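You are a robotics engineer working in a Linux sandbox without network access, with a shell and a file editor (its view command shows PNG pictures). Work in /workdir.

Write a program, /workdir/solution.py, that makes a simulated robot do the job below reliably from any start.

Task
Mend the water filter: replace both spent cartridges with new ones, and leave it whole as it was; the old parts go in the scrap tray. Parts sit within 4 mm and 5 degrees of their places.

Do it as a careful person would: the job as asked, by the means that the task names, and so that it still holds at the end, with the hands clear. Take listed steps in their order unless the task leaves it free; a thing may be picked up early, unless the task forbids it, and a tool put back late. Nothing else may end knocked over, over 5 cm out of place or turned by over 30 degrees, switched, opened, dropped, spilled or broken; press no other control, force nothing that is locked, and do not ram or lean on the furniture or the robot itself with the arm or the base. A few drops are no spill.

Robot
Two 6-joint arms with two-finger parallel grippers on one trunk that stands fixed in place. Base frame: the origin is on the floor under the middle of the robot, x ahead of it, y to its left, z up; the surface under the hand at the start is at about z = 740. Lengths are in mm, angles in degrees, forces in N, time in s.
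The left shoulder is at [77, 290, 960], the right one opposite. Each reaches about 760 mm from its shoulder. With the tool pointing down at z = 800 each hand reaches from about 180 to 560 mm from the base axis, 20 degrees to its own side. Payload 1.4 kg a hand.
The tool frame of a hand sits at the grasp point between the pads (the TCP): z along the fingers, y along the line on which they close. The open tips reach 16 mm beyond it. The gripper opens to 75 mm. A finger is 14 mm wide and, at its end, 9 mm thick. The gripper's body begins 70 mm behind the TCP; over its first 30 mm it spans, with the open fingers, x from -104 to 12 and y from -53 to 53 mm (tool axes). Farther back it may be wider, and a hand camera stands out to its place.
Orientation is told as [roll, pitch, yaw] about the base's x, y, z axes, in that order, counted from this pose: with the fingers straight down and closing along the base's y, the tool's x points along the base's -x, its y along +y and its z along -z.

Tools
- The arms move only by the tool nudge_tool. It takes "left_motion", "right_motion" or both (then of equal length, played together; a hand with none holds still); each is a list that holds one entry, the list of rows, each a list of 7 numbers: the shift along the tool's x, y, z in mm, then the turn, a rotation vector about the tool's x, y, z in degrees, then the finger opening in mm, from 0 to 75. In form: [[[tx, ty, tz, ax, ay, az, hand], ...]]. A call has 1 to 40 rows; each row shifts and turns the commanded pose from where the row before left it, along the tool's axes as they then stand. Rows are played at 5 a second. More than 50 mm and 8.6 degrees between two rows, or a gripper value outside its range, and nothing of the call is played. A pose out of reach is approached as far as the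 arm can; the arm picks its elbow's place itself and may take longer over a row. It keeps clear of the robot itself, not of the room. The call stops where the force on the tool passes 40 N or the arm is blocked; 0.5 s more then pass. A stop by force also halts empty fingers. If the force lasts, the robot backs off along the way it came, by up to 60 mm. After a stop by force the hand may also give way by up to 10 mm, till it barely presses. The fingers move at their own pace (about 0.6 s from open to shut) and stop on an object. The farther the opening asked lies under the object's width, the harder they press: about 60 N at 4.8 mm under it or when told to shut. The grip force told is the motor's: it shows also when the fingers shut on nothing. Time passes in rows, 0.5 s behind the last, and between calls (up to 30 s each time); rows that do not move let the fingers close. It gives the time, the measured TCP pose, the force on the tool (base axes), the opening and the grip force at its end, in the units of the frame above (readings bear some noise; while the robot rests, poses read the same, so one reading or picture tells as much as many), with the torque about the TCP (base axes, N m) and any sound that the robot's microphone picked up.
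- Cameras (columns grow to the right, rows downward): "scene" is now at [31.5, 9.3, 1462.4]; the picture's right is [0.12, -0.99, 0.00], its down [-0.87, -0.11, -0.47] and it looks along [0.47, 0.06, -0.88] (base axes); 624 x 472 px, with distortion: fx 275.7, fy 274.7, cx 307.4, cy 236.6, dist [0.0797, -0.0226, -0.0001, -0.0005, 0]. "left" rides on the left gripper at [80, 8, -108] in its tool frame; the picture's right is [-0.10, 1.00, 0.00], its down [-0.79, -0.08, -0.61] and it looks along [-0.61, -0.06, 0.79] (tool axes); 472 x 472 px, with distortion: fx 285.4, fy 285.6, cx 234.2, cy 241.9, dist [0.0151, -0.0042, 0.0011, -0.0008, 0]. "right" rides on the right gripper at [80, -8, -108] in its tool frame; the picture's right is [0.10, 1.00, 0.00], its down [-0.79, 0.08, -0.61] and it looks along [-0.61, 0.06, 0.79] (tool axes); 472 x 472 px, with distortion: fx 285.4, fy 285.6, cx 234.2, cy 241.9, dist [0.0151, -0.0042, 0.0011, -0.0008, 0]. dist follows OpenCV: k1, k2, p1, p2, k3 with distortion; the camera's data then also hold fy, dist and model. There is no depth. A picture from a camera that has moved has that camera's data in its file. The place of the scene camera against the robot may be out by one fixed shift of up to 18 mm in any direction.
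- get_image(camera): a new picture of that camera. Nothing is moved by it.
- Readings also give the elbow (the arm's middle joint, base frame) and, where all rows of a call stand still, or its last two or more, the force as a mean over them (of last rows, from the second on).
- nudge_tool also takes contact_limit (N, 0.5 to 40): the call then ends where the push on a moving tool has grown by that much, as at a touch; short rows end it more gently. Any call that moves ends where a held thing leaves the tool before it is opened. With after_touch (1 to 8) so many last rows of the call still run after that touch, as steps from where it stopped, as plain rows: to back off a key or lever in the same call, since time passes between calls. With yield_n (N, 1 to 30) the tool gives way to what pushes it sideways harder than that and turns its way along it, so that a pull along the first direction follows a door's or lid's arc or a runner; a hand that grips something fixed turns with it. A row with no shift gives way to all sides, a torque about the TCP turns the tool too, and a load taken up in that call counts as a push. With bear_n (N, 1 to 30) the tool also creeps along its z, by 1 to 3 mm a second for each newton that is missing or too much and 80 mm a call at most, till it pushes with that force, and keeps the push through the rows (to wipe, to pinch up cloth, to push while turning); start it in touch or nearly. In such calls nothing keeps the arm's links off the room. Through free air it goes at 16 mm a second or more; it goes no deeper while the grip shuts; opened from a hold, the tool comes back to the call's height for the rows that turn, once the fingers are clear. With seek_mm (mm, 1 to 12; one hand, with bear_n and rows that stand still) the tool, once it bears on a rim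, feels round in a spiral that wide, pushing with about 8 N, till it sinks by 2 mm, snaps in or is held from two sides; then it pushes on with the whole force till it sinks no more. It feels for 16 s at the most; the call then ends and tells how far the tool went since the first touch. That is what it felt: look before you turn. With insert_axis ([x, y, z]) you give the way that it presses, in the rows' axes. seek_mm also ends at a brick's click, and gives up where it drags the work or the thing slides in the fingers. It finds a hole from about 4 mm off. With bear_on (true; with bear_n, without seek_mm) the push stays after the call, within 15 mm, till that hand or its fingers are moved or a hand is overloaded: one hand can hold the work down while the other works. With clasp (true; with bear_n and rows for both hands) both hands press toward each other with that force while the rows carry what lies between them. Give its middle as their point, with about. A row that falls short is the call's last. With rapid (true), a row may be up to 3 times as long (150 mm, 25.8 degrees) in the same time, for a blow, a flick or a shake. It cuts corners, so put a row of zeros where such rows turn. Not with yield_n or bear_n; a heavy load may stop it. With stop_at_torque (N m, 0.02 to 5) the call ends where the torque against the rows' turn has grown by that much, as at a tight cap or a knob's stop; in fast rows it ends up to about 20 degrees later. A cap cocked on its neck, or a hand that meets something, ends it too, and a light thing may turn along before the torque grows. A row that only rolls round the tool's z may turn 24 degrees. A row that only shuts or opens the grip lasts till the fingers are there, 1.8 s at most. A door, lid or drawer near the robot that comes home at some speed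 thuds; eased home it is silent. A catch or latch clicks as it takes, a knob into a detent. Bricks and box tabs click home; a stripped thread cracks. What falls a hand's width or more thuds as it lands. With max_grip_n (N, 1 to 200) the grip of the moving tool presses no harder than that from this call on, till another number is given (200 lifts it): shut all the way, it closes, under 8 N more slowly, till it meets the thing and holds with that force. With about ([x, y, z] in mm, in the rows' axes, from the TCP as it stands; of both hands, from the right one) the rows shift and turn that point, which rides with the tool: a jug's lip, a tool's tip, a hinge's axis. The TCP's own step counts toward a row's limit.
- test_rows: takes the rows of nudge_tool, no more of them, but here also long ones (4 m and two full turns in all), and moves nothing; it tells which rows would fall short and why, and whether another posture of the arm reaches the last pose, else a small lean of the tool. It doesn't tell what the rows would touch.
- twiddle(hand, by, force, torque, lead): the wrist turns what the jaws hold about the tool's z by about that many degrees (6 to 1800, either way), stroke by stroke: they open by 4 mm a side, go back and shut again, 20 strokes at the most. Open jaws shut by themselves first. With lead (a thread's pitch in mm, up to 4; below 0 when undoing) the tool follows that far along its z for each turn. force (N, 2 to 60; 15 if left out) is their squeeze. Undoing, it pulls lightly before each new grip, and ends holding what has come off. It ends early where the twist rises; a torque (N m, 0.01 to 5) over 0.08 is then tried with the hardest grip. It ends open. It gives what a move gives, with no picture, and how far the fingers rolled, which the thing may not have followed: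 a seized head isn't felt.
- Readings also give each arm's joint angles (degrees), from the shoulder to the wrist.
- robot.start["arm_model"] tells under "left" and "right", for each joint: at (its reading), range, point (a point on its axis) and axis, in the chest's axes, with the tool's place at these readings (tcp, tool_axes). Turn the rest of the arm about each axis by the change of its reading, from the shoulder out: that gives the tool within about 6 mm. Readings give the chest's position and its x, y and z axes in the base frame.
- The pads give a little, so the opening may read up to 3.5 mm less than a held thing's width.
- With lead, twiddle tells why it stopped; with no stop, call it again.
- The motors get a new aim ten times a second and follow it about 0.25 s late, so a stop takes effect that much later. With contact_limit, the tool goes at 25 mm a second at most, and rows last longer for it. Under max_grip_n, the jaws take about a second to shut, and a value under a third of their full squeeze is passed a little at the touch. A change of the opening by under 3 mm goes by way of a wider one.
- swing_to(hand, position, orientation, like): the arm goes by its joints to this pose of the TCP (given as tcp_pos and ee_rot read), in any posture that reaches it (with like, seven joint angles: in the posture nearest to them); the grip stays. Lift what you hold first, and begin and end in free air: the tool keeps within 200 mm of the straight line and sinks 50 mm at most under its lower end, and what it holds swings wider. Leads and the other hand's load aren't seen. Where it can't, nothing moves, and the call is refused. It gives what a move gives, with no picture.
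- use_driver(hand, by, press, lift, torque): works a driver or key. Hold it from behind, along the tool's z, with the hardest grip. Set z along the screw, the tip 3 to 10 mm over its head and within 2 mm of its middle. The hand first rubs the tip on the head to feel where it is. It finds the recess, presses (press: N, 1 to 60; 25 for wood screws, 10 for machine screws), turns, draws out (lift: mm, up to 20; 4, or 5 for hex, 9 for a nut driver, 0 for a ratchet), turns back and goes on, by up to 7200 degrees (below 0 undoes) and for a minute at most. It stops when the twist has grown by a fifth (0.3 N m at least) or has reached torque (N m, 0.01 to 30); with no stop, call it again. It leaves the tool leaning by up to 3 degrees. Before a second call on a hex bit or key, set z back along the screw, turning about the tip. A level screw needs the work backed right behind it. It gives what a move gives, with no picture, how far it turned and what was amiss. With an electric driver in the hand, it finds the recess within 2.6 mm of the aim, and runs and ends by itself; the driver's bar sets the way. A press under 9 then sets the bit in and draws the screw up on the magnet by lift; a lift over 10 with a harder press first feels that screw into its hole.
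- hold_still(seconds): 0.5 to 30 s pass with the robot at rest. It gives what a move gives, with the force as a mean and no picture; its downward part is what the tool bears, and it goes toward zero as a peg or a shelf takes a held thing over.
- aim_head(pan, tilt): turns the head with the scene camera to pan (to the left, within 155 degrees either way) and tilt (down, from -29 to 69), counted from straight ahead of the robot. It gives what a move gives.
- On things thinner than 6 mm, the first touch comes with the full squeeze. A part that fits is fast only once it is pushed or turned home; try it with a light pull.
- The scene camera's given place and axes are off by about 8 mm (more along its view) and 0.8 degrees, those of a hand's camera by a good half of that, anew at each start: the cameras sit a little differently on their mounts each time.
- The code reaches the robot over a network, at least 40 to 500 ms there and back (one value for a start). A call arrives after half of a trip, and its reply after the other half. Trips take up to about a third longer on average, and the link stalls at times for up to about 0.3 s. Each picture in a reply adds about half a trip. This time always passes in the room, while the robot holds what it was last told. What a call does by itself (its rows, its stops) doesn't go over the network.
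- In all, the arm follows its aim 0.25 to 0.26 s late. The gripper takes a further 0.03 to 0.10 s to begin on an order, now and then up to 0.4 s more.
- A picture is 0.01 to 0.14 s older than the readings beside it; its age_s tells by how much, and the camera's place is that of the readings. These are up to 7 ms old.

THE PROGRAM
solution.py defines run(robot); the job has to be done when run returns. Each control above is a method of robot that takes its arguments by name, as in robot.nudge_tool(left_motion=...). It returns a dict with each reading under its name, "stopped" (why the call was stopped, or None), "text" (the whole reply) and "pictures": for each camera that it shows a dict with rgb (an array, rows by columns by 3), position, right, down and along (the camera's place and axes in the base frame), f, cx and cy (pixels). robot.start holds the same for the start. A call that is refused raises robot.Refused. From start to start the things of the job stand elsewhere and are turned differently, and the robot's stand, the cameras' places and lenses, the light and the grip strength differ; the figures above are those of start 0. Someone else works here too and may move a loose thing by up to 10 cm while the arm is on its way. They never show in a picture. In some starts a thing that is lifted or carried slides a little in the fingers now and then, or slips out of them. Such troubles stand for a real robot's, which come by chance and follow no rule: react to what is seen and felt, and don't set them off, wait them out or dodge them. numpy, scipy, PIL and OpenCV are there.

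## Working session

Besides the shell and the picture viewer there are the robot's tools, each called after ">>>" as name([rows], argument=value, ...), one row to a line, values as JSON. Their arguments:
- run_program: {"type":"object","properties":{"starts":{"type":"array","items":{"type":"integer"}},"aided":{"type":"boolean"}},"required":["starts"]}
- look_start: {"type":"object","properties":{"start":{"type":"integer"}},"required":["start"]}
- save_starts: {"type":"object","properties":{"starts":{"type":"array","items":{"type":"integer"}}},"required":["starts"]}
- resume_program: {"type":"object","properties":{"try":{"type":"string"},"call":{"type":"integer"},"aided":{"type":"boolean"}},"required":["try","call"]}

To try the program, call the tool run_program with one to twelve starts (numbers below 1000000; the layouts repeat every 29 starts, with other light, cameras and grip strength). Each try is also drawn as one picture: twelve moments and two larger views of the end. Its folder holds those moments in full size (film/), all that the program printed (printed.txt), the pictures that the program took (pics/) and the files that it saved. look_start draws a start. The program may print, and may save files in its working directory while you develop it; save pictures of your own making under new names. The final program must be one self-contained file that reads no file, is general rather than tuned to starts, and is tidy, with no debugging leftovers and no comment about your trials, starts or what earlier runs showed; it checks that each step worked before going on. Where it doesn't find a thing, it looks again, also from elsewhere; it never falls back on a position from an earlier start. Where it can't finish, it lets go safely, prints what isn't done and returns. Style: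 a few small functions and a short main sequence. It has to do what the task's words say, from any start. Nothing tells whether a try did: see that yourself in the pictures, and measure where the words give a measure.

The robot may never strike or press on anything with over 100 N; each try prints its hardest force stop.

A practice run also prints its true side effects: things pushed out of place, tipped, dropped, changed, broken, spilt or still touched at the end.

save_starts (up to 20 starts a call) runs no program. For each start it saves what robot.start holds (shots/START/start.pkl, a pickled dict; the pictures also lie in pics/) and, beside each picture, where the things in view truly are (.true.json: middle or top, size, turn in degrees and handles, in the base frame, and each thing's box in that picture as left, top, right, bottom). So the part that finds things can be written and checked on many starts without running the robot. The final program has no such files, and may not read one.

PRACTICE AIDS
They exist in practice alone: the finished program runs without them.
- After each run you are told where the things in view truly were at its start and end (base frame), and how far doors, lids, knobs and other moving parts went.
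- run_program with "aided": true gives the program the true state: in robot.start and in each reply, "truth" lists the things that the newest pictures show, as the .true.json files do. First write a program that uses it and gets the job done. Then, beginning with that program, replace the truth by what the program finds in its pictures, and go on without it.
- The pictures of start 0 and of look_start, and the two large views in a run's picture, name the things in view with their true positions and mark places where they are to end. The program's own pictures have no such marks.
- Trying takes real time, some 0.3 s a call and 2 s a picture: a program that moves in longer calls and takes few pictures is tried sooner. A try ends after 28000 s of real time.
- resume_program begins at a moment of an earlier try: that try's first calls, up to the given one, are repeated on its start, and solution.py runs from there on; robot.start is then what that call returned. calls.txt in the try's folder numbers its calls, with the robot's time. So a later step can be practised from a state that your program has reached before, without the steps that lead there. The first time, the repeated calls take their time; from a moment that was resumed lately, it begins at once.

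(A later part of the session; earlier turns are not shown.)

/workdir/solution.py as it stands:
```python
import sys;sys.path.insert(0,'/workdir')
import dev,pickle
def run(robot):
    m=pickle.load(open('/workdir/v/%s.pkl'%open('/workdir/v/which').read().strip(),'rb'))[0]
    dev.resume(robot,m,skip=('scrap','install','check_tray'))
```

```bash
cd /workdir && diff old/solution_051.py lib.py | grep -v '^<' | cut -c1-125; grep -n -i -E 'start [0-9]|trial|run [0-9]|debug|truth|TODO|open\(' lib.py
```

```text
237a238,241
> def middle_of(name):
>     return np.array([0, 0, 70 if name == "hood" else -46])
> 
> 
1009a1014,1020
>     def slide(self, poses, force):
>         """Bear down at the first pose and go through the others, till the fingertips sink off what they bear on."""
>         for start, end in zip(poses[:1] + poses, poses):
>             self.sweep([start, end], 8, force)
>             if self.pose()[2, 3] < end[2, 3] - 14:
>                 return
> 
1075a1087
> # The fingers come with some play round the thing, and may roll it aside before they close.
1078c1090
---
> Grip = namedtuple("Grip", "cost pose width passing play aside", defaults=[19, 0])
1081d1092
1103,1104c1114,1117
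---
>     depths = (27, 0, 45), (21, 0.9, 70), (14, 2, 70)
>     tilts = (15, 0.7), (25, 0.3), (35, 0), (45, 0.3), (55, 1.8), (70, 2.3)
>     high = [Grip(cost + extra, tool_at((0, 0, -depth), 0, tilt) @ shift(x=2), THICKNESS, 12)
>             for depth, cost, most in depths for tilt, extra in tilts if tilt <= most]
1115,1116c1128,1142
---
> def opening_for(width, play=19):
>     return min(width + play, 75)
> 
> 
> def rakes(grip):
>     """A grip made fit for a cartridge that lies against something: barely open, the fingertips roll it clear."""
>     return [grip._replace(cost=grip.cost + 4 + abs(aside) / 4, pose=grip.pose @ shift(z=-4), play=8, aside=aside)
>             for aside in (0, -7, 7, -14, 14)]
> 
> 
> def approach(place, spins, grip):
>     """For each spin, the tool poses on the way to a grip: far, with the tips round the thing, aside, and there."""
>     near = backed(place @ spins @ grip.pose, 80, 21, 0)
>     aside = shift(*np.cross(UP, place[:3, 2]) * grip.aside)
>     return np.concatenate([near[..., :2, :, :], aside @ near[..., 1:, :, :]], -3)
1156a1183,1190
> def draws(place):
>     """Like drags, for a lying cartridge: the fingertips ride on one end and draw it along itself."""
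>     for (end, depth), way, size in itertools.product(((0, 25), (180, 50)), (-15, 0, 15), (50, 90, 130)):
>         steps = apply(turn(z=bearing(place[:3, 2]) + end + way), box(np.linspace(0, size, 7), [0], [0]))
>         start = apply(place, (0, 0, -depth)) + (0, 0, 34)
>         yield np.array([shift(*step) @ place for step in steps]), [(start + step, 0) for step in steps], 8
> 
> 
1172c1206
---
>         self.troubles, self.grip, self.origin, self.eyes, self.missed = 0, None, None, [], np.inf
1239c1273,1276
---
>         """Go through the poses aim(stage), looking after each one that a thing is where it was taken to be.
> 
>         One that was missed on the last approach, and then found in the same place, merely shows badly from there.
>         """
1240a1278
>         obscure, self.missed = norm(self.map.place(watched)[:3, 3] - self.missed) < 8, np.inf
1246a1285,1288
>             if obscure:
>                 self.sight.doubted.discard(watched)
>             if watched in self.sight.doubted:
>                 self.missed = self.map.place(watched)[:3, 3]
1256c1298
---
>         arm.jaws(opening_for(grip.width, grip.play))
1260,1261c1302,1306
---
>         _, *raking, there = approach(self.map.place(name), spin, grip)
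>         if grip.aside:
>             arm.sweep([arm.pose(), *raking], 4)
>         arm.move(there, 10)
>         arm.settle(there, 1.2)
1265c1310
---
>             arm.jaws(opening_for(grip.width, grip.play))
1278,1282c1323,1324
---
>     def holds(self, side, name, place, rise, onward):
>         """Each (cost, grip, spin) with which a hand may take a thing at a place, lift it and get it to its goals."""
1284,1290c1326,1334
---
>         lying = name != "hood" and lean(place) > 75
>         for plain, rest in zip(holds, onward[side]):
>             options = []
>             for grip in [plain] + (rakes(plain) if lying else []):
>                 paths = approach(place, spins, grip)
>                 paths = np.hstack([paths, shift(z=rise) @ paths[:, -1:]])
>                 costs = grip.cost - plain.cost + self.whim(len(spins))
>                 options.append((*room.best(costs, paths[:, ::-1], opening_for(grip.width, grip.play)), grip))
>             cost, index, grip = min(options, key=lambda option: option[0])
1301c1345
---
>         place, rise = self.map.place(name), HOOD_RISE if name == "hood" and self.over_filter(name) else RISE
1303c1347
---
>         options = [(*hold, side) for side in SIDES for hold in self.holds(side, name, place, rise, onward)]
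1305,1306c1349,1350
---
>             if lean(place) > 60:
>                 self.shove(name, onward)
1315,1320c1359,1364
---
>     def prospect(self, side, name, places, onward):
>         """The cost of sliding a thing through these places: it is to end on the table, where it can be taken."""
>         others = self.map.bulk(set(self.map.carrier) - {name})
>         gaps = np.array([gap([apply(place, solid) for solid in kind_of(name).bulk], others) for place in places])
>         middle = apply(places[-1], middle_of(name))
>         if gaps.min() < min(gaps[0], 0) - 12 or self.sight.bareness(middle, 55 if name == "hood" else 35) < 0.75:
1322,1329c1366,1388
---
>         taking = min([35] + [hold[0] for hold in self.holds(side, name, places[-1], RISE, onward)])
>         remote = abs(norm((middle - shoulder(side))[:2]) - 400) / 20
>         return taking + remote + np.clip(15 - gaps, 0, None).mean() / 2 + self.whim()
> 
>     def slides(self, side, name, onward):
>         """Each way to slide a lying thing: (cost, its last place, the force down, the tool's path)."""
>         place = self.map.place(name)
>         if name == "hood":
>             ways, ahead = [*shoves(place), *drags(place)], apply(place, middle_of(name)) - shoulder(side)
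>             swings = -45, 0, 45
>         else:
>             ways, ahead, swings = draws(place), place[:3, 2], [*range(-40, 41, 20), *range(140, 221, 20)]
>         for places, pushes, force in ways:
>             cost = self.prospect(side, name, places, onward)
>             for swing, tilt in itertools.product(swings, (8, 22, 33)):
>                 path = [tool_at(point, bearing(ahead) + swing, tilt) @ turn(z=-angle) @ shift(x=6)
>                         for point, angle in pushes]
>                 yield cost, places[-1], force, [shift(z=RISE) @ path[0], *path, shift(z=RISE) @ path[-1]]
> 
>     def shove(self, name, onward):
>         """Slide a thing that no hand can take as it lies to where one can, or at least out into the open."""
>         middle = apply(self.map.place(name), middle_of(name))
>         arm, opening = self.arms[self.nearest_free(middle)], 2 if name == "hood" else 24
1331,1339c1390,1392
---
>             self.sight.look(arm.side, [name])
>         costs, ends, forces, paths = map(np.array, zip(*self.slides(arm.side, name, onward)))
>         index = self.room(arm.side, name).best(costs, paths, opening)[1]
1341,1342c1394,1395
---
>             above, *path, _ = paths[index]
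>             arm.jaws(opening)
1344c1397
---
>             self.sight.doubted.add(name)
1346,1348c1399,1401
---
>             arm.slide(path, forces[index])
>             arm.move(shift(z=above[2, 3] - arm.pose()[2, 3]) @ arm.pose())
>             self.map.set(name, np.full(6, 6), ends[index])
1579c1632
---
>         x, y, z = apply(inv(job.map.place("tray")) @ job.map.place(name), middle_of(name))
```

```bash
cd /workdir && cp lib.py solution.py && cp lib.py old/solution_058.py && cp -r src old/src_058 && python3 -c "import solution"
```

```text
(no output)
```

>>> run_program(starts=[307,308,309,310,311,312,313,319,320,321,322,323])

```text
start 307: the program ran to its end; ended at 553 s after 261 calls; force stops 0; side effects: none; picture: runs/058_start307/film.png
truly, at the start (base frame, mm): water filter middle [482.0, -112.0, 828.0], turned -63.0 degrees; filter hood middle [476.0, -90.0, 839.0], turned -63.0 degrees; fresh cartridge middle [427.0, 63.0, 794.0], turned 111.0 degrees; fresh cartridge middle [442.0, 138.0, 794.0], turned 174.0 degrees; spent cartridge middle [460.0, -57.0, 825.0], turned -63.0 degrees; spent cartridge middle [493.0, -124.0, 825.0], turned -63.0 degrees; scrap tray middle [485.0, -340.0, 755.0], turned -90.0 degrees; filter leaflet middle [714.0, -99.0, 873.0], turned -91.0 degrees
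truly, at the end (base frame, mm): water filter middle [481.0, -112.0, 828.0], turned -63.0 degrees; filter hood middle [475.0, -90.0, 839.0], turned -63.0 degrees; fresh cartridge middle [492.0, -124.0, 825.0], turned 60.0 degrees; fresh cartridge middle [459.0, -57.0, 825.0], turned 156.0 degrees; spent cartridge middle [542.0, -330.0, 766.0], turned -1.0 degrees; spent cartridge middle [427.0, -339.0, 766.0], turned -2.0 degrees; filter scrap top [485.0, -340.0, 744.0], turned -90.0 degrees; scrap tray middle [485.0, -340.0, 755.0], turned -90.0 degrees

start 308: the program ran to its end; ended at 618 s after 270 calls; force stops 0; side effects: none; picture: runs/058_start308/film.png
truly, at the start (base frame, mm): water filter middle [380.0, -48.0, 828.0], turned -91.0 degrees; filter hood middle [385.0, -27.0, 839.0], turned -91.0 degrees; fresh cartridge middle [399.0, 174.0, 762.0], turned -123.0 degrees; fresh cartridge middle [280.0, -12.0, 794.0], turned 9.0 degrees; spent cartridge middle [386.0, 10.0, 825.0], turned -91.0 degrees; spent cartridge middle [385.0, -64.0, 825.0], turned -91.0 degrees; filter scrap top [335.0, -240.0, 744.0], turned -90.0 degrees; scrap tray middle [335.0, -240.0, 755.0], turned -90.0 degrees; cartridge holder middle [308.0, 179.0, 751.0], turned -98.0 degrees; filter leaflet middle [567.0, -64.0, 873.0], turned -90.0 degrees
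truly, at the end (base frame, mm): water filter middle [380.0, -48.0, 828.0], turned -91.0 degrees; filter hood middle [385.0, -27.0, 839.0], turned -92.0 degrees; fresh cartridge middle [386.0, 10.0, 825.0], turned -151.0 degrees; fresh cartridge middle [384.0, -63.0, 825.0], turned 8.0 degrees; spent cartridge middle [281.0, -224.0, 766.0], turned 178.0 degrees; spent cartridge middle [390.0, -225.0, 766.0], turned 0.0 degrees; filter scrap top [335.0, -237.0, 744.0], turned -90.0 degrees; scrap tray middle [335.0, -237.0, 755.0], turned -90.0 degrees; cartridge holder middle [308.0, 179.0, 751.0], turned -98.0 degrees
truly, parts that move: door lever turns from 0 (shut) to 40 (open) degrees: -0 at the start, -0 to -0 on the way, -0 at the end

start 309: the program ran to its end; ended at 532 s after 268 calls; force stops 0; side effects: none; picture: runs/058_start309/film.png
truly, at the start (base frame, mm): water filter middle [436.0, -8.0, 828.0], turned -111.0 degrees; filter hood middle [448.0, 10.0, 839.0], turned -111.0 degrees; fresh cartridge middle [406.0, 241.0, 794.0], turned -30.0 degrees; fresh cartridge middle [365.0, 164.0, 794.0], turned -57.0 degrees; spent cartridge middle [461.0, 45.0, 825.0], turned -111.0 degrees; spent cartridge middle [435.0, -24.0, 825.0], turned -111.0 degrees; filter scrap top [435.0, -240.0, 744.0], turned -90.0 degrees; cartridge holder middle [470.0, 200.0, 751.0], turned -90.0 degrees; scrap tray middle [435.0, -240.0, 755.0], turned -90.0 degrees; filter leaflet middle [664.0, -15.0, 873.0], turned -90.0 degrees
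truly, at the end (base frame, mm): water filter middle [436.0, -8.0, 828.0], turned -111.0 degrees; filter hood middle [447.0, 10.0, 839.0], turned -111.0 degrees; fresh cartridge middle [435.0, -24.0, 825.0], turned -107.0 degrees; fresh cartridge middle [460.0, 45.0, 825.0], turned -93.0 degrees; spent cartridge middle [488.0, -231.0, 766.0], turned -179.0 degrees; spent cartridge middle [397.0, -227.0, 766.0], turned 1.0 degrees; filter scrap top [435.0, -240.0, 744.0], turned -90.0 degrees; scrap tray middle [435.0, -240.0, 755.0], turned -90.0 degrees; cartridge holder middle [470.0, 200.0, 751.0], turned -90.0 degrees

start 310: the program ran to its end; ended at 541 s after 267 calls; force stops 0; side effects: none; picture: runs/058_start310/film.png
truly, at the start (base frame, mm): water filter middle [349.0, -59.0, 828.0], turned -96.0 degrees; filter hood middle [356.0, -38.0, 839.0], turned -96.0 degrees; fresh cartridge middle [409.0, 164.0, 762.0], turned 132.0 degrees; fresh cartridge middle [232.0, 15.0, 794.0], turned -4.0 degrees; spent cartridge middle [360.0, -1.0, 825.0], turned -96.0 degrees; spent cartridge middle [352.0, -75.0, 825.0], turned -96.0 degrees; filter scrap top [335.0, -290.0, 744.0], turned -90.0 degrees; cartridge holder middle [334.0, 153.0, 751.0], turned -92.0 degrees; scrap tray middle [335.0, -290.0, 755.0], turned -90.0 degrees; filter leaflet middle [551.0, -56.0, 873.0], turned -84.0 degrees
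truly, at the end (base frame, mm): water filter middle [349.0, -59.0, 828.0], turned -96.0 degrees; filter hood middle [355.0, -39.0, 839.0], turned -96.0 degrees; fresh cartridge middle [358.0, -3.0, 825.0], turned 39.0 degrees; fresh cartridge middle [351.0, -76.0, 825.0], turned 51.0 degrees; spent cartridge middle [281.0, -276.0, 766.0], turned 180.0 degrees; spent cartridge middle [380.0, -275.0, 766.0], turned 180.0 degrees; filter scrap top [335.0, -288.0, 744.0], turned -90.0 degrees; scrap tray middle [335.0, -288.0, 755.0], turned -90.0 degrees; cartridge holder middle [334.0, 153.0, 751.0], turned -92.0 degrees; door lever middle [692.0, 462.0, 1021.0], turned to -0.0 degrees (shut 0.0, open 40.0)
truly, parts that move: door lever turns from 0 (shut) to 40 (open) degrees: -0 at the start, -0 to -0 on the way, -0 at the end

start 311: the program ran to its end; ended at 797 s after 342 calls; force stops 0; side effects: none; picture: runs/058_start311/film.png
truly, at the start (base frame, mm): water filter middle [440.0, -13.0, 828.0], turned -58.0 degrees; filter hood middle [433.0, 8.0, 839.0], turned -58.0 degrees; fresh cartridge middle [596.0, 238.0, 762.0], turned -86.0 degrees; fresh cartridge middle [406.0, 193.0, 794.0], turned 40.0 degrees; spent cartridge middle [413.0, 40.0, 825.0], turned -58.0 degrees; spent cartridge middle [452.0, -23.0, 825.0], turned -58.0 degrees; filter scrap top [435.0, -240.0, 744.0], turned -90.0 degrees; scrap tray middle [435.0, -240.0, 755.0], turned -90.0 degrees
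truly, at the end (base frame, mm): water filter middle [440.0, -13.0, 828.0], turned -58.0 degrees; filter hood middle [434.0, 8.0, 839.0], turned -58.0 degrees; fresh cartridge middle [412.0, 39.0, 825.0], turned -83.0 degrees; fresh cartridge middle [451.0, -23.0, 825.0], turned 41.0 degrees; spent cartridge middle [480.0, -244.0, 766.0], turned 180.0 degrees; spent cartridge middle [393.0, -231.0, 766.0], turned 180.0 degrees; filter scrap top [434.0, -240.0, 744.0], turned -90.0 degrees; scrap tray middle [434.0, -240.0, 755.0], turned -90.0 degrees; cartridge holder middle [494.0, 204.0, 751.0], turned -86.0 degrees
truly, parts that move: door lever turns from 0 (shut) to 40 (open) degrees: -0 at the start, -0 to -0 on the way, -0 at the end

start 312: the program ran to its end; ended at 516 s after 270 calls; force stops 0; side effects: none; picture: runs/058_start312/film.png
truly, at the start (base frame, mm): water filter middle [505.0, 62.0, 828.0], turned -88.0 degrees; filter hood middle [509.0, 84.0, 839.0], turned -88.0 degrees; fresh cartridge middle [605.0, 329.0, 782.0], turned 56.0 degrees; fresh cartridge middle [437.0, 240.0, 794.0], turned 48.0 degrees; spent cartridge middle [507.0, 121.0, 825.0], turned -88.0 degrees; spent cartridge middle [510.0, 47.0, 825.0], turned -88.0 degrees; filter scrap top [485.0, -140.0, 744.0], turned -90.0 degrees; scrap tray middle [485.0, -140.0, 755.0], turned -90.0 degrees; cartridge holder middle [520.0, 300.0, 751.0], turned -90.0 degrees
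truly, at the end (base frame, mm): water filter middle [504.0, 62.0, 828.0], turned -87.0 degrees; filter hood middle [508.0, 83.0, 839.0], turned -88.0 degrees; fresh cartridge middle [506.0, 120.0, 825.0], turned -12.0 degrees; fresh cartridge middle [509.0, 46.0, 825.0], turned -10.0 degrees; spent cartridge middle [538.0, -101.0, 798.0], turned -102.0 degrees; spent cartridge middle [460.0, -152.0, 766.0], turned -93.0 degrees; filter scrap top [485.0, -140.0, 744.0], turned -90.0 degrees; cartridge holder middle [520.0, 300.0, 751.0], turned -90.0 degrees

start 313: the program ran to its end; ended at 522 s after 255 calls; force stops 0; side effects: none; picture: runs/058_start313/film.png
truly, at the start (base frame, mm): water filter middle [435.0, 64.0, 828.0], turned -91.0 degrees; filter hood middle [440.0, 85.0, 839.0], turned -91.0 degrees; fresh cartridge middle [551.0, 65.0, 794.0], turned -19.0 degrees; fresh cartridge middle [603.0, 234.0, 783.0], turned -70.0 degrees; spent cartridge middle [441.0, 122.0, 825.0], turned -91.0 degrees; spent cartridge middle [440.0, 48.0, 825.0], turned -91.0 degrees; filter scrap top [485.0, -140.0, 744.0], turned -90.0 degrees; scrap tray middle [485.0, -140.0, 755.0], turned -90.0 degrees; cartridge holder middle [520.0, 300.0, 751.0], turned -90.0 degrees
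truly, at the end (base frame, mm): water filter middle [435.0, 64.0, 828.0], turned -91.0 degrees; filter hood middle [440.0, 84.0, 839.0], turned -91.0 degrees; fresh cartridge middle [439.0, 47.0, 825.0], turned -65.0 degrees; fresh cartridge middle [441.0, 121.0, 825.0], turned -142.0 degrees; spent cartridge middle [537.0, -137.0, 766.0], turned -179.0 degrees; spent cartridge middle [425.0, -128.0, 766.0], turned -180.0 degrees; filter scrap top [485.0, -140.0, 744.0], turned -90.0 degrees; cartridge holder middle [520.0, 300.0, 751.0], turned -90.0 degrees

start 319: the program ran to its end; ended at 578 s after 261 calls; force stops 0; side effects: none; picture: runs/058_start319/film.png
truly, at the start (base frame, mm): water filter middle [383.0, -38.0, 828.0], turned -104.0 degrees; filter hood middle [393.0, -18.0, 839.0], turned -104.0 degrees; fresh cartridge middle [320.0, 189.0, 794.0], turned -78.0 degrees; fresh cartridge middle [357.0, 279.0, 762.0], turned 52.0 degrees; spent cartridge middle [401.0, 18.0, 825.0], turned -104.0 degrees; spent cartridge middle [384.0, -54.0, 825.0], turned -104.0 degrees; filter scrap top [385.0, -240.0, 744.0], turned -90.0 degrees; scrap tray middle [385.0, -240.0, 755.0], turned -90.0 degrees; cartridge holder middle [437.0, 180.0, 751.0], turned -87.0 degrees; filter leaflet middle [602.0, -38.0, 873.0], turned -94.0 degrees
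truly, at the end (base frame, mm): water filter middle [383.0, -38.0, 828.0], turned -104.0 degrees; filter hood middle [393.0, -17.0, 839.0], turned -104.0 degrees; fresh cartridge middle [401.0, 18.0, 825.0], turned -107.0 degrees; fresh cartridge middle [384.0, -54.0, 825.0], turned -95.0 degrees; spent cartridge middle [437.0, -226.0, 766.0], turned 180.0 degrees; spent cartridge middle [330.0, -226.0, 766.0], turned 179.0 degrees; filter scrap top [385.0, -238.0, 744.0], turned -90.0 degrees; scrap tray middle [385.0, -238.0, 755.0], turned -90.0 degrees; cartridge holder middle [437.0, 180.0, 751.0], turned -87.0 degrees

start 320: the program ran to its end; ended at 689 s after 351 calls; force stops 0; side effects: none; picture: runs/058_start320/film.png
truly, at the start (base frame, mm): water filter middle [487.0, 25.0, 828.0], turned -103.0 degrees; filter hood middle [497.0, 45.0, 839.0], turned -103.0 degrees; fresh cartridge middle [422.0, 289.0, 794.0], turned 37.0 degrees; fresh cartridge middle [565.0, 150.0, 762.0], turned 48.0 degrees; spent cartridge middle [505.0, 81.0, 825.0], turned -103.0 degrees; spent cartridge middle [489.0, 9.0, 825.0], turned -103.0 degrees; filter scrap top [485.0, -190.0, 744.0], turned -90.0 degrees; scrap tray middle [485.0, -190.0, 755.0], turned -90.0 degrees; cartridge holder middle [525.0, 250.0, 751.0], turned -114.0 degrees
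truly, at the end (base frame, mm): water filter middle [487.0, 25.0, 828.0], turned -103.0 degrees; filter hood middle [497.0, 45.0, 839.0], turned -104.0 degrees; fresh cartridge middle [488.0, 9.0, 825.0], turned -51.0 degrees; fresh cartridge middle [505.0, 81.0, 825.0], turned 5.0 degrees; spent cartridge middle [536.0, -197.0, 766.0], turned 180.0 degrees; spent cartridge middle [451.0, -175.0, 766.0], turned -1.0 degrees; filter scrap top [485.0, -188.0, 744.0], turned -91.0 degrees; cartridge holder middle [524.0, 251.0, 751.0], turned -114.0 degrees; scrap tray middle [485.0, -188.0, 755.0], turned -91.0 degrees

start 321: the program ran to its end; ended at 574 s after 261 calls; force stops 0; side effects: none; picture: runs/058_start321/film.png
truly, at the start (base frame, mm): water filter middle [377.0, -20.0, 828.0], turned -82.0 degrees; filter hood middle [379.0, 2.0, 839.0], turned -82.0 degrees; fresh cartridge middle [527.0, 249.0, 794.0], turned 38.0 degrees; fresh cartridge middle [487.0, 276.0, 762.0], turned 120.0 degrees; spent cartridge middle [374.0, 39.0, 825.0], turned -82.0 degrees; spent cartridge middle [384.0, -34.0, 825.0], turned -82.0 degrees; filter scrap top [385.0, -240.0, 744.0], turned -90.0 degrees; scrap tray middle [385.0, -240.0, 755.0], turned -90.0 degrees; cartridge holder middle [401.0, 203.0, 751.0], turned -88.0 degrees
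truly, at the end (base frame, mm): water filter middle [377.0, -20.0, 828.0], turned -82.0 degrees; filter hood middle [379.0, 3.0, 839.0], turned -83.0 degrees; fresh cartridge middle [383.0, -34.0, 825.0], turned -16.0 degrees; fresh cartridge middle [374.0, 39.0, 825.0], turned -18.0 degrees; spent cartridge middle [345.0, -231.0, 766.0], turned -179.0 degrees; spent cartridge middle [433.0, -226.0, 766.0], turned -180.0 degrees; filter scrap top [385.0, -239.0, 744.0], turned -90.0 degrees; scrap tray middle [385.0, -239.0, 755.0], turned -90.0 degrees; cartridge holder middle [401.0, 203.0, 751.0], turned -88.0 degrees
truly, parts that move: door lever turns from 0 (shut) to 40 (open) degrees: -0 at the start, -0 to -0 on the way, -0 at the end

start 322: the program ran to its end; ended at 685 s after 282 calls; force stops 0; side effects: none; picture: runs/058_start322/film.png
truly, at the start (base frame, mm): water filter middle [437.0, -65.0, 828.0], turned -83.0 degrees; filter hood middle [439.0, -43.0, 839.0], turned -83.0 degrees; fresh cartridge middle [447.0, 122.0, 794.0], turned 78.0 degrees; fresh cartridge middle [653.0, 171.0, 762.0], turned -98.0 degrees; spent cartridge middle [435.0, -7.0, 825.0], turned -83.0 degrees; spent cartridge middle [443.0, -80.0, 825.0], turned -83.0 degrees; filter scrap top [485.0, -290.0, 744.0], turned -90.0 degrees; scrap tray middle [485.0, -290.0, 755.0], turned -90.0 degrees; filter leaflet middle [701.0, -120.0, 873.0], turned -91.0 degrees; cartridge holder middle [540.0, 158.0, 751.0], turned -97.0 degrees
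truly, at the end (base frame, mm): water filter middle [437.0, -65.0, 828.0], turned -83.0 degrees; filter hood middle [439.0, -43.0, 839.0], turned -83.0 degrees; fresh cartridge middle [443.0, -80.0, 825.0], turned 39.0 degrees; fresh cartridge middle [434.0, -7.0, 825.0], turned 109.0 degrees; spent cartridge middle [537.0, -325.0, 798.0], turned -120.0 degrees; spent cartridge middle [430.0, -277.0, 766.0], turned 177.0 degrees; filter scrap top [485.0, -290.0, 744.0], turned -90.0 degrees; scrap tray middle [485.0, -290.0, 755.0], turned -90.0 degrees

start 323: the program ran to its end; ended at 553 s after 262 calls; force stops 0; side effects: none; picture: runs/058_start323/film.png
truly, at the start (base frame, mm): water filter middle [515.0, 37.0, 828.0], turned -92.0 degrees; filter hood middle [521.0, 58.0, 839.0], turned -92.0 degrees; fresh cartridge middle [412.0, 267.0, 794.0], turned -81.0 degrees; fresh cartridge middle [399.0, 192.0, 794.0], turned -66.0 degrees; spent cartridge middle [522.0, 95.0, 825.0], turned -92.0 degrees; spent cartridge middle [520.0, 21.0, 825.0], turned -92.0 degrees; filter scrap top [485.0, -190.0, 744.0], turned -90.0 degrees; scrap tray middle [485.0, -190.0, 755.0], turned -90.0 degrees; cartridge holder middle [520.0, 250.0, 751.0], turned -90.0 degrees; filter leaflet middle [710.0, 47.0, 873.0], turned -90.0 degrees
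truly, at the end (base frame, mm): water filter middle [511.0, 36.0, 828.0], turned -89.0 degrees; filter hood middle [515.0, 58.0, 839.0], turned -90.0 degrees; fresh cartridge middle [515.0, 94.0, 825.0], turned -65.0 degrees; fresh cartridge middle [516.0, 20.0, 825.0], turned -140.0 degrees; spent cartridge middle [431.0, -225.0, 798.0], turned -164.0 degrees; spent cartridge middle [491.0, -182.0, 766.0], turned -92.0 degrees; filter scrap top [481.0, -190.0, 744.0], turned -91.0 degrees; cartridge holder middle [520.0, 250.0, 751.0], turned -90.0 degrees; scrap tray middle [481.0, -190.0, 755.0], turned -91.0 degrees
```

```bash
cd /workdir; cat fin.py | head -20; for s in 307 308 309 310 311 312 313 319 320 321 322 323; do echo -n "$s:$(wc -c < runs/058_start$s/printed.txt) "; done; ls runs/058_start323 runs/058_start323/pics | head -30
```

```text
"""final offsets from the truth in aided runs"""
import pickle,sys,glob,numpy as np,os
def R(a): a=np.radians(a);return np.array([[np.cos(a),-np.sin(a)],[np.sin(a),np.cos(a)]])
for d in sorted(sum([glob.glob('runs/%s*'%a) for a in sys.argv[1:]],[])):
    if not os.path.exists(d+'/log.pkl'): continue
    L=pickle.load(open(d+'/log.pkl','rb'));T=[r['truth'] for n,k,r in L if 'truth' in r]
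    if not T: continue
    def get(T,n): return [t for t in T if t['name']==n]
    t0=next(t for t in T if get(t,'water filter') and get(t,'filter hood') and len(get(t,'spent cartridge'))==2)
    t1=next((t for t in T[::-1] if get(t,'water filter') and get(t,'filter hood') and len(get(t,'fresh cartridge'))==2),None)
    def rel(T,t): f=get(T,'water filter')[0];return np.r_[R(-f['yaw'])@(np.array(t['centre'])-f['centre'])[:2],t['centre'][2]]
    out=[]
    for t in get(t1,'fresh cartridge'): out.append('%.1f/%d'%(min(np.linalg.norm(rel(t1,t)-rel(t0,s)) for s in get(t0,'spent cartridge')),t['tilt']))
    h=get(t1,'filter hood')[0];out.append('hood %.1f/%d/%d'%(np.linalg.norm(rel(t1,h)-rel(t0,get(t0,'filter hood')[0])),h['yaw']-get(t1,'water filter')[0]['yaw'],h['tilt']))
    f0,f1=get(t0,'water filter')[0],get(t1,'water filter')[0]
    out.append('filter %.0f/%d'%(np.linalg.norm(np.subtract(f0['centre'],f1['centre'])),f1['yaw']-f0['yaw']))
    print(d[5:],*out)
307:0 308:0 309:0 310:0 311:0 312:0 313:0 319:0 320:0 321:0 322:0 323:0 runs/058_start323:
calls.txt
film
film.png
pics
printed.txt
solution.py

runs/058_start323/pics:
000_left.json
000_left.png
000_right.json
000_right.png
000_scene.json
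000_scene.png
001_left.json
001_left.png
002_right.json
002_right.png
006_scene.json
006_scene.png
009_left.json
009_left.png
012_left.json
012_left.png
016_right.json
016_right.png
020_right.json
020_right.png
023_right.json
```

View /workdir/runs/058_start323/film.png

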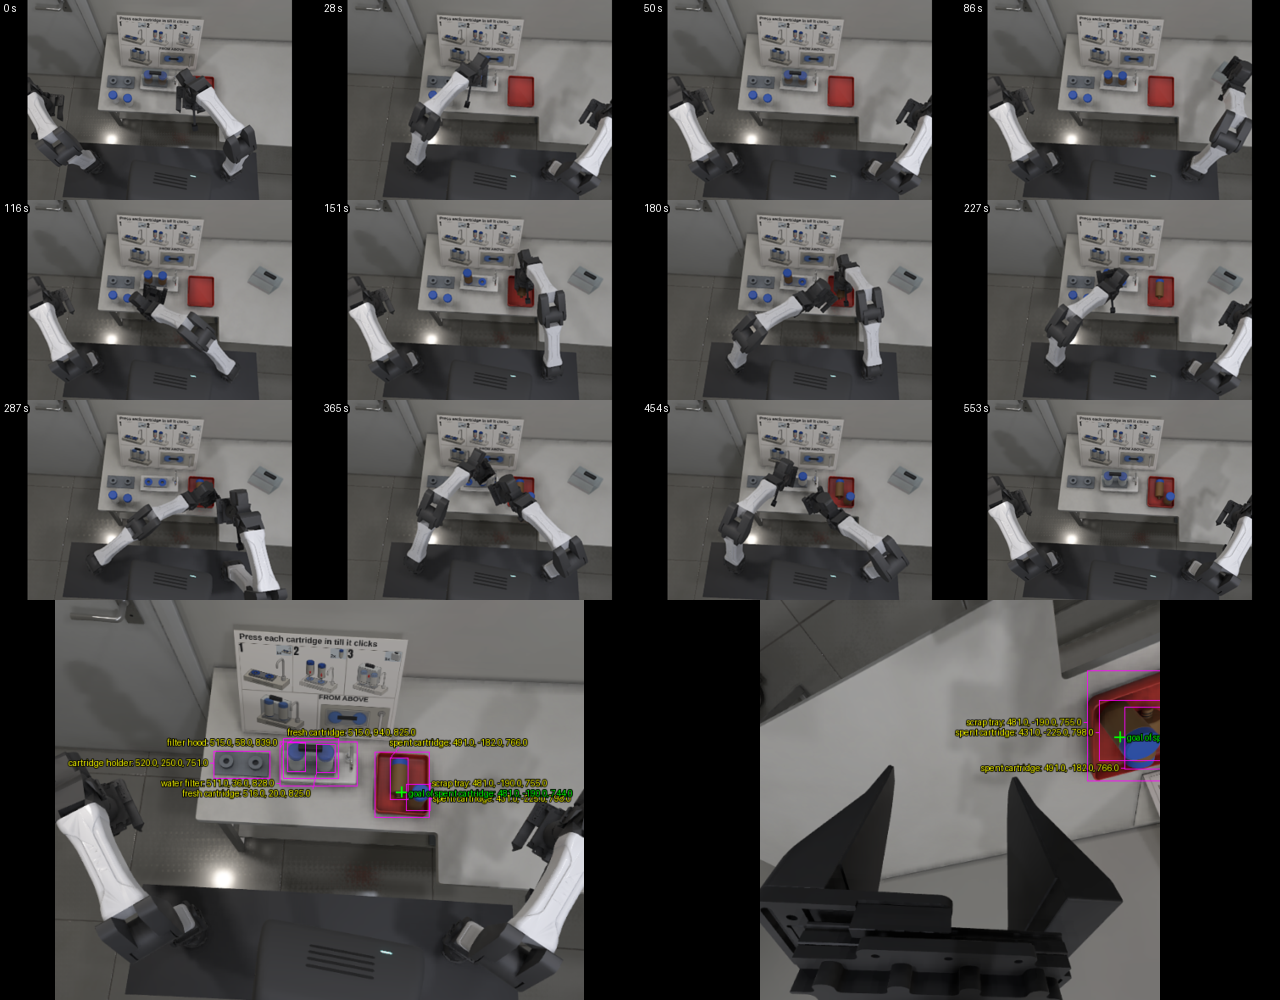

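>>> run_program(starts=[295,296,297,298,299,300,301,302,303,304,305,306])

```text
start 295: the program ran to its end; ended at 561 s after 263 calls; force stops 0; side effects: none; picture: runs/059_start295/film.png
truly, at the start (base frame, mm): water filter middle [332.0, -140.0, 828.0], turned -91.0 degrees; filter hood middle [337.0, -119.0, 839.0], turned -91.0 degrees; fresh cartridge middle [448.0, 190.0, 794.0], turned 131.0 degrees; fresh cartridge middle [426.0, 100.0, 802.0], turned -123.0 degrees; spent cartridge middle [338.0, -82.0, 825.0], turned -91.0 degrees; spent cartridge middle [336.0, -156.0, 825.0], turned -91.0 degrees; filter scrap top [385.0, -340.0, 744.0], turned -90.0 degrees; scrap tray middle [385.0, -340.0, 755.0], turned -90.0 degrees; filter leaflet middle [605.0, -172.0, 873.0], turned -88.0 degrees; cartridge holder middle [405.0, 79.0, 751.0], turned -56.0 degrees
truly, at the end (base frame, mm): water filter middle [332.0, -140.0, 828.0], turned -91.0 degrees; filter hood middle [337.0, -118.0, 839.0], turned -92.0 degrees; fresh cartridge middle [338.0, -82.0, 825.0], turned 85.0 degrees; fresh cartridge middle [336.0, -156.0, 825.0], turned 177.0 degrees; spent cartridge middle [432.0, -334.0, 766.0], turned 180.0 degrees; spent cartridge middle [326.0, -328.0, 766.0], turned 179.0 degrees; filter scrap top [385.0, -340.0, 744.0], turned -90.0 degrees; scrap tray middle [385.0, -340.0, 755.0], turned -90.0 degrees
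truly, parts that move: door lever turns from 0 (shut) to 40 (open) degrees: -0 at the start, -0 to -0 on the way, -0 at the end

start 296: the program ran to its end; ended at 536 s after 282 calls; force stops 0; side effects: none; picture: runs/059_start296/film.png
truly, at the start (base frame, mm): water filter middle [468.0, -42.0, 828.0], turned -83.0 degrees; filter hood middle [470.0, -20.0, 839.0], turned -83.0 degrees; fresh cartridge middle [360.0, -31.0, 794.0], turned 28.0 degrees; fresh cartridge middle [389.0, 183.0, 794.0], turned -72.0 degrees; spent cartridge middle [466.0, 17.0, 825.0], turned -83.0 degrees; spent cartridge middle [474.0, -57.0, 825.0], turned -83.0 degrees; filter scrap top [435.0, -240.0, 744.0], turned -90.0 degrees; scrap tray middle [435.0, -240.0, 755.0], turned -90.0 degrees; cartridge holder middle [470.0, 200.0, 751.0], turned -90.0 degrees; filter leaflet middle [669.0, -89.0, 873.0], turned -89.0 degrees
truly, at the end (base frame, mm): water filter middle [468.0, -42.0, 828.0], turned -83.0 degrees; filter hood middle [470.0, -20.0, 839.0], turned -84.0 degrees; fresh cartridge middle [473.0, -57.0, 825.0], turned 7.0 degrees; fresh cartridge middle [465.0, 16.0, 825.0], turned -134.0 degrees; spent cartridge middle [473.0, -241.0, 766.0], turned 179.0 degrees; spent cartridge middle [385.0, -227.0, 766.0], turned 1.0 degrees; filter scrap top [435.0, -240.0, 744.0], turned -90.0 degrees; scrap tray middle [435.0, -240.0, 755.0], turned -90.0 degrees; cartridge holder middle [470.0, 200.0, 751.0], turned -90.0 degrees

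start 297: the program ran to its end; ended at 590 s after 279 calls; force stops 0; side effects: none; picture: runs/059_start297/film.png
truly, at the start (base frame, mm): water filter middle [408.0, 10.0, 828.0], turned -98.0 degrees; filter hood middle [415.0, 30.0, 839.0], turned -98.0 degrees; fresh cartridge middle [385.0, 236.0, 794.0], turned 73.0 degrees; fresh cartridge middle [518.0, 58.0, 794.0], turned 3.0 degrees; spent cartridge middle [421.0, 67.0, 825.0], turned -98.0 degrees; spent cartridge middle [410.0, -6.0, 825.0], turned -98.0 degrees; filter scrap top [435.0, -190.0, 744.0], turned -90.0 degrees; scrap tray middle [435.0, -190.0, 755.0], turned -90.0 degrees; cartridge holder middle [470.0, 250.0, 751.0], turned -90.0 degrees; filter leaflet middle [663.0, 32.0, 873.0], turned -90.0 degrees
truly, at the end (base frame, mm): water filter middle [408.0, 10.0, 828.0], turned -98.0 degrees; filter hood middle [415.0, 31.0, 839.0], turned -97.0 degrees; fresh cartridge middle [409.0, -7.0, 825.0], turned -41.0 degrees; fresh cartridge middle [420.0, 67.0, 825.0], turned -19.0 degrees; spent cartridge middle [487.0, -177.0, 766.0], turned 179.0 degrees; spent cartridge middle [391.0, -175.0, 766.0], turned 0.0 degrees; filter scrap top [435.0, -188.0, 744.0], turned -91.0 degrees; cartridge holder middle [470.0, 250.0, 751.0], turned -90.0 degrees; scrap tray middle [435.0, -188.0, 755.0], turned -91.0 degrees

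start 298: the program ran to its end; ended at 534 s after 253 calls; force stops 0; side effects: none; picture: runs/059_start298/film.png
truly, at the start (base frame, mm): water filter middle [443.0, 86.0, 828.0], turned -97.0 degrees; filter hood middle [450.0, 106.0, 839.0], turned -97.0 degrees; fresh cartridge middle [431.0, 300.0, 794.0], turned -91.0 degrees; fresh cartridge middle [543.0, -17.0, 794.0], turned 180.0 degrees; spent cartridge middle [454.0, 143.0, 825.0], turned -97.0 degrees; spent cartridge middle [445.0, 70.0, 825.0], turned -97.0 degrees; filter scrap top [485.0, -140.0, 744.0], turned -90.0 degrees; cartridge holder middle [520.0, 300.0, 751.0], turned -90.0 degrees; scrap tray middle [485.0, -140.0, 755.0], turned -90.0 degrees
truly, at the end (base frame, mm): water filter middle [443.0, 86.0, 828.0], turned -97.0 degrees; filter hood middle [450.0, 106.0, 839.0], turned -98.0 degrees; fresh cartridge middle [445.0, 69.0, 825.0], turned 158.0 degrees; fresh cartridge middle [454.0, 142.0, 825.0], turned -127.0 degrees; spent cartridge middle [533.0, -140.0, 766.0], turned -179.0 degrees; spent cartridge middle [433.0, -126.0, 766.0], turned 179.0 degrees; filter scrap top [485.0, -139.0, 744.0], turned -90.0 degrees; cartridge holder middle [520.0, 300.0, 751.0], turned -90.0 degrees

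start 299: the program ran to its end; ended at 524 s after 265 calls; force stops 0; side effects: none; picture: runs/059_start299/film.png
truly, at the start (base frame, mm): water filter middle [447.0, -36.0, 828.0], turned -87.0 degrees; filter hood middle [450.0, -14.0, 839.0], turned -87.0 degrees; fresh cartridge middle [385.0, 252.0, 794.0], turned 60.0 degrees; fresh cartridge middle [382.0, 172.0, 794.0], turned 141.0 degrees; spent cartridge middle [448.0, 23.0, 825.0], turned -87.0 degrees; spent cartridge middle [452.0, -51.0, 825.0], turned -87.0 degrees; filter scrap top [435.0, -240.0, 744.0], turned -90.0 degrees; cartridge holder middle [470.0, 200.0, 751.0], turned -90.0 degrees; scrap tray middle [435.0, -240.0, 755.0], turned -90.0 degrees; filter leaflet middle [649.0, 31.0, 873.0], turned -88.0 degrees
truly, at the end (base frame, mm): water filter middle [447.0, -36.0, 828.0], turned -87.0 degrees; filter hood middle [450.0, -14.0, 839.0], turned -87.0 degrees; fresh cartridge middle [452.0, -51.0, 825.0], turned 33.0 degrees; fresh cartridge middle [448.0, 23.0, 825.0], turned 145.0 degrees; spent cartridge middle [474.0, -227.0, 766.0], turned -179.0 degrees; spent cartridge middle [390.0, -226.0, 766.0], turned -2.0 degrees; filter scrap top [435.0, -239.0, 744.0], turned -90.0 degrees; scrap tray middle [435.0, -239.0, 755.0], turned -90.0 degrees; cartridge holder middle [470.0, 200.0, 751.0], turned -90.0 degrees

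start 300: the program ran to its end; ended at 575 s after 272 calls; force stops 0; side effects: none; picture: runs/059_start300/film.png
truly, at the start (base frame, mm): water filter middle [392.0, -17.0, 828.0], turned -67.0 degrees; filter hood middle [388.0, 4.0, 839.0], turned -67.0 degrees; fresh cartridge middle [319.0, 254.0, 794.0], turned 171.0 degrees; fresh cartridge middle [302.0, 154.0, 794.0], turned 13.0 degrees; spent cartridge middle [373.0, 38.0, 825.0], turned -67.0 degrees; spent cartridge middle [402.0, -30.0, 825.0], turned -67.0 degrees; filter scrap top [385.0, -240.0, 744.0], turned -90.0 degrees; cartridge holder middle [420.0, 200.0, 751.0], turned -90.0 degrees; scrap tray middle [385.0, -240.0, 755.0], turned -90.0 degrees; filter leaflet middle [601.0, -17.0, 873.0], turned -90.0 degrees
truly, at the end (base frame, mm): water filter middle [392.0, -17.0, 828.0], turned -67.0 degrees; filter hood middle [386.0, 5.0, 839.0], turned -67.0 degrees; fresh cartridge middle [402.0, -29.0, 825.0], turned -150.0 degrees; fresh cartridge middle [373.0, 38.0, 825.0], turned -54.0 degrees; spent cartridge middle [334.0, -244.0, 766.0], turned 179.0 degrees; spent cartridge middle [437.0, -226.0, 766.0], turned 1.0 degrees; filter scrap top [385.0, -239.0, 744.0], turned -90.0 degrees; scrap tray middle [385.0, -239.0, 755.0], turned -90.0 degrees; cartridge holder middle [420.0, 200.0, 751.0], turned -90.0 degrees

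start 301: the program ran to its end; ended at 551 s after 292 calls; force stops 0; side effects: none; picture: runs/059_start301/film.png
truly, at the start (base frame, mm): water filter middle [479.0, -77.0, 828.0], turned -87.0 degrees; filter hood middle [483.0, -55.0, 839.0], turned -87.0 degrees; fresh cartridge middle [399.0, 75.0, 794.0], turned 133.0 degrees; fresh cartridge middle [368.0, 200.0, 794.0], turned 77.0 degrees; spent cartridge middle [481.0, -18.0, 825.0], turned -87.0 degrees; spent cartridge middle [485.0, -92.0, 825.0], turned -87.0 degrees; filter scrap top [435.0, -290.0, 744.0], turned -90.0 degrees; scrap tray middle [435.0, -290.0, 755.0], turned -90.0 degrees; filter leaflet middle [655.0, -170.0, 873.0], turned -89.0 degrees; cartridge holder middle [470.0, 150.0, 751.0], turned -90.0 degrees
truly, at the end (base frame, mm): water filter middle [479.0, -77.0, 828.0], turned -87.0 degrees; filter hood middle [483.0, -55.0, 839.0], turned -88.0 degrees; fresh cartridge middle [485.0, -92.0, 825.0], turned 106.0 degrees; fresh cartridge middle [481.0, -18.0, 825.0], turned 66.0 degrees; spent cartridge middle [486.0, -293.0, 766.0], turned 179.0 degrees; spent cartridge middle [396.0, -278.0, 766.0], turned -1.0 degrees; filter scrap top [435.0, -290.0, 744.0], turned -90.0 degrees; scrap tray middle [435.0, -290.0, 755.0], turned -90.0 degrees

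start 302: the program ran to its end; ended at 572 s after 272 calls; force stops 0; side effects: none; picture: runs/059_start302/film.png
truly, at the start (base frame, mm): water filter middle [459.0, 20.0, 828.0], turned -90.0 degrees; filter hood middle [463.0, 41.0, 839.0], turned -90.0 degrees; fresh cartridge middle [428.0, 205.0, 794.0], turned 35.0 degrees; fresh cartridge middle [566.0, -13.0, 794.0], turned -37.0 degrees; spent cartridge middle [463.0, 78.0, 825.0], turned -90.0 degrees; spent cartridge middle [464.0, 4.0, 825.0], turned -90.0 degrees; filter scrap top [485.0, -190.0, 744.0], turned -90.0 degrees; scrap tray middle [485.0, -190.0, 755.0], turned -90.0 degrees; cartridge holder middle [520.0, 250.0, 751.0], turned -90.0 degrees
truly, at the end (base frame, mm): water filter middle [459.0, 20.0, 828.0], turned -90.0 degrees; filter hood middle [462.0, 42.0, 839.0], turned -90.0 degrees; fresh cartridge middle [463.0, 4.0, 825.0], turned -10.0 degrees; fresh cartridge middle [461.0, 79.0, 825.0], turned 9.0 degrees; spent cartridge middle [536.0, -196.0, 766.0], turned 179.0 degrees; spent cartridge middle [435.0, -176.0, 766.0], turned 0.0 degrees; filter scrap top [485.0, -189.0, 744.0], turned -90.0 degrees; cartridge holder middle [520.0, 250.0, 751.0], turned -90.0 degrees; scrap tray middle [485.0, -189.0, 755.0], turned -90.0 degrees

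start 303: the program ran to its end; ended at 563 s after 269 calls; force stops 0; side effects: none; picture: runs/059_start303/film.png
truly, at the start (base frame, mm): water filter middle [432.0, -50.0, 828.0], turned -86.0 degrees; filter hood middle [436.0, -28.0, 839.0], turned -86.0 degrees; fresh cartridge middle [385.0, 206.0, 794.0], turned -62.0 degrees; fresh cartridge middle [393.0, 110.0, 794.0], turned 9.0 degrees; spent cartridge middle [433.0, 9.0, 825.0], turned -86.0 degrees; spent cartridge middle [438.0, -65.0, 825.0], turned -86.0 degrees; filter scrap top [435.0, -290.0, 744.0], turned -90.0 degrees; scrap tray middle [435.0, -290.0, 755.0], turned -90.0 degrees; filter leaflet middle [668.0, -86.0, 873.0], turned -90.0 degrees; cartridge holder middle [470.0, 150.0, 751.0], turned -90.0 degrees
truly, at the end (base frame, mm): water filter middle [432.0, -50.0, 828.0], turned -86.0 degrees; filter hood middle [435.0, -27.0, 839.0], turned -87.0 degrees; fresh cartridge middle [437.0, -65.0, 825.0], turned -73.0 degrees; fresh cartridge middle [432.0, 9.0, 825.0], turned -2.0 degrees; spent cartridge middle [484.0, -298.0, 766.0], turned 178.0 degrees; spent cartridge middle [382.0, -277.0, 766.0], turned 179.0 degrees; filter scrap top [435.0, -289.0, 744.0], turned -90.0 degrees; scrap tray middle [435.0, -289.0, 755.0], turned -90.0 degrees; cartridge holder middle [470.0, 150.0, 751.0], turned -90.0 degrees

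start 304: the program ran to its end; ended at 608 s after 237 calls; force stops 0; side effects: none; picture: runs/059_start304/film.png
truly, at the start (base frame, mm): water filter middle [338.0, -142.0, 828.0], turned -76.0 degrees; filter hood middle [338.0, -120.0, 839.0], turned -76.0 degrees; fresh cartridge middle [459.0, -46.0, 794.0], turned -22.0 degrees; fresh cartridge middle [321.0, 95.0, 794.0], turned 127.0 degrees; spent cartridge middle [328.0, -84.0, 825.0], turned -76.0 degrees; spent cartridge middle [347.0, -156.0, 825.0], turned -76.0 degrees; filter scrap top [385.0, -340.0, 744.0], turned -90.0 degrees; scrap tray middle [385.0, -340.0, 755.0], turned -90.0 degrees; cartridge holder middle [420.0, 100.0, 751.0], turned -90.0 degrees; filter leaflet middle [614.0, -115.0, 873.0], turned -90.0 degrees
truly, at the end (base frame, mm): water filter middle [338.0, -142.0, 828.0], turned -76.0 degrees; filter hood middle [338.0, -119.0, 839.0], turned -76.0 degrees; fresh cartridge middle [328.0, -84.0, 825.0], turned -37.0 degrees; fresh cartridge middle [347.0, -156.0, 825.0], turned 141.0 degrees; spent cartridge middle [424.0, -340.0, 766.0], turned 179.0 degrees; spent cartridge middle [329.0, -327.0, 766.0], turned 179.0 degrees; filter scrap top [385.0, -340.0, 744.0], turned -90.0 degrees; scrap tray middle [385.0, -340.0, 755.0], turned -90.0 degrees

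start 305: the program ran to its end; ended at 499 s after 254 calls; force stops 0; side effects: none; picture: runs/059_start305/film.png
truly, at the start (base frame, mm): water filter middle [385.0, -124.0, 828.0], turned -87.0 degrees; filter hood middle [388.0, -103.0, 839.0], turned -87.0 degrees; fresh cartridge middle [512.0, -58.0, 794.0], turned -3.0 degrees; fresh cartridge middle [366.0, 54.0, 794.0], turned 32.0 degrees; spent cartridge middle [386.0, -66.0, 825.0], turned -87.0 degrees; spent cartridge middle [390.0, -139.0, 825.0], turned -87.0 degrees; filter scrap top [435.0, -340.0, 744.0], turned -90.0 degrees; scrap tray middle [435.0, -340.0, 755.0], turned -90.0 degrees; cartridge holder middle [470.0, 100.0, 751.0], turned -90.0 degrees; filter leaflet middle [666.0, -100.0, 873.0], turned -90.0 degrees
truly, at the end (base frame, mm): water filter middle [385.0, -124.0, 828.0], turned -87.0 degrees; filter hood middle [387.0, -102.0, 839.0], turned -86.0 degrees; fresh cartridge middle [385.0, -66.0, 825.0], turned -14.0 degrees; fresh cartridge middle [390.0, -141.0, 825.0], turned 6.0 degrees; spent cartridge middle [482.0, -349.0, 766.0], turned 178.0 degrees; spent cartridge middle [389.0, -327.0, 766.0], turned 0.0 degrees; filter scrap top [435.0, -339.0, 744.0], turned -90.0 degrees; scrap tray middle [435.0, -339.0, 755.0], turned -90.0 degrees

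start 306: the program ran to its end; ended at 553 s after 279 calls; force stops 0; side effects: none; picture: runs/059_start306/film.png
truly, at the start (base frame, mm): water filter middle [414.0, -6.0, 828.0], turned -89.0 degrees; filter hood middle [418.0, 16.0, 839.0], turned -89.0 degrees; fresh cartridge middle [584.0, 217.0, 794.0], turned 177.0 degrees; fresh cartridge middle [364.0, 166.0, 794.0], turned 162.0 degrees; spent cartridge middle [417.0, 53.0, 825.0], turned -89.0 degrees; spent cartridge middle [419.0, -21.0, 825.0], turned -89.0 degrees; scrap tray middle [435.0, -240.0, 755.0], turned -90.0 degrees; filter leaflet middle [651.0, -75.0, 873.0], turned -93.0 degrees; cartridge holder middle [470.0, 200.0, 751.0], turned -90.0 degrees
truly, at the end (base frame, mm): water filter middle [414.0, -6.0, 828.0], turned -89.0 degrees; filter hood middle [418.0, 17.0, 839.0], turned -90.0 degrees; fresh cartridge middle [416.0, 53.0, 825.0], turned 149.0 degrees; fresh cartridge middle [418.0, -21.0, 825.0], turned 164.0 degrees; spent cartridge middle [495.0, -232.0, 766.0], turned 179.0 degrees; spent cartridge middle [381.0, -227.0, 766.0], turned 179.0 degrees; filter scrap top [435.0, -239.0, 744.0], turned -90.0 degrees; scrap tray middle [435.0, -239.0, 755.0], turned -90.0 degrees; cartridge holder middle [470.0, 200.0, 751.0], turned -90.0 degrees
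```

```bash
cd /workdir; for d in runs/058_* runs/059_*; do echo -n "${d##*start}: printed $(wc -c < $d/printed.txt), recoveries at "; grep hold_still $d/calls.txt | awk 'NR%2==1{printf "%s(%ss) ",$1,$2}'; echo "of $(wc -l < $d/calls.txt)"; done
```

```text
307: printed 0, recoveries at 258(550.0s) of 261
308: printed 0, recoveries at 265(604.4s) of 270
309: printed 0, recoveries at 263(520.8s) of 268
310: printed 0, recoveries at 263(535.0s) of 267
311: printed 0, recoveries at 198(466.0s) 221(510.6s) 339(793.3s) of 342
312: printed 0, recoveries at 266(509.0s) of 270
313: printed 0, recoveries at 250(508.1s) of 255
319: printed 0, recoveries at 256(565.8s) of 261
320: printed 0, recoveries at 242(505.1s) 346(675.5s) of 351
321: printed 0, recoveries at 258(570.8s) of 261
322: printed 0, recoveries at 277(671.2s) of 282
323: printed 0, recoveries at 86(211.3s) 257(539.5s) of 262
295: printed 0, recoveries at 258(546.8s) of 263
296: printed 0, recoveries at 279(533.4s) of 282
297: printed 0, recoveries at 274(577.6s) of 279
298: printed 0, recoveries at 248(520.2s) of 253
299: printed 0, recoveries at 260(511.6s) of 265
300: printed 0, recoveries at 267(561.9s) of 272
301: printed 0, recoveries at 174(359.9s) 187(383.7s) 289(547.9s) of 292
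302: printed 0, recoveries at 269(568.5s) of 272
303: printed 0, recoveries at 264(550.1s) of 269
304: printed 0, recoveries at 232(592.7s) of 237
305: printed 0, recoveries at 249(486.1s) of 254
306: printed 0, recoveries at 114(265.9s) 274(540.2s) of 279
```

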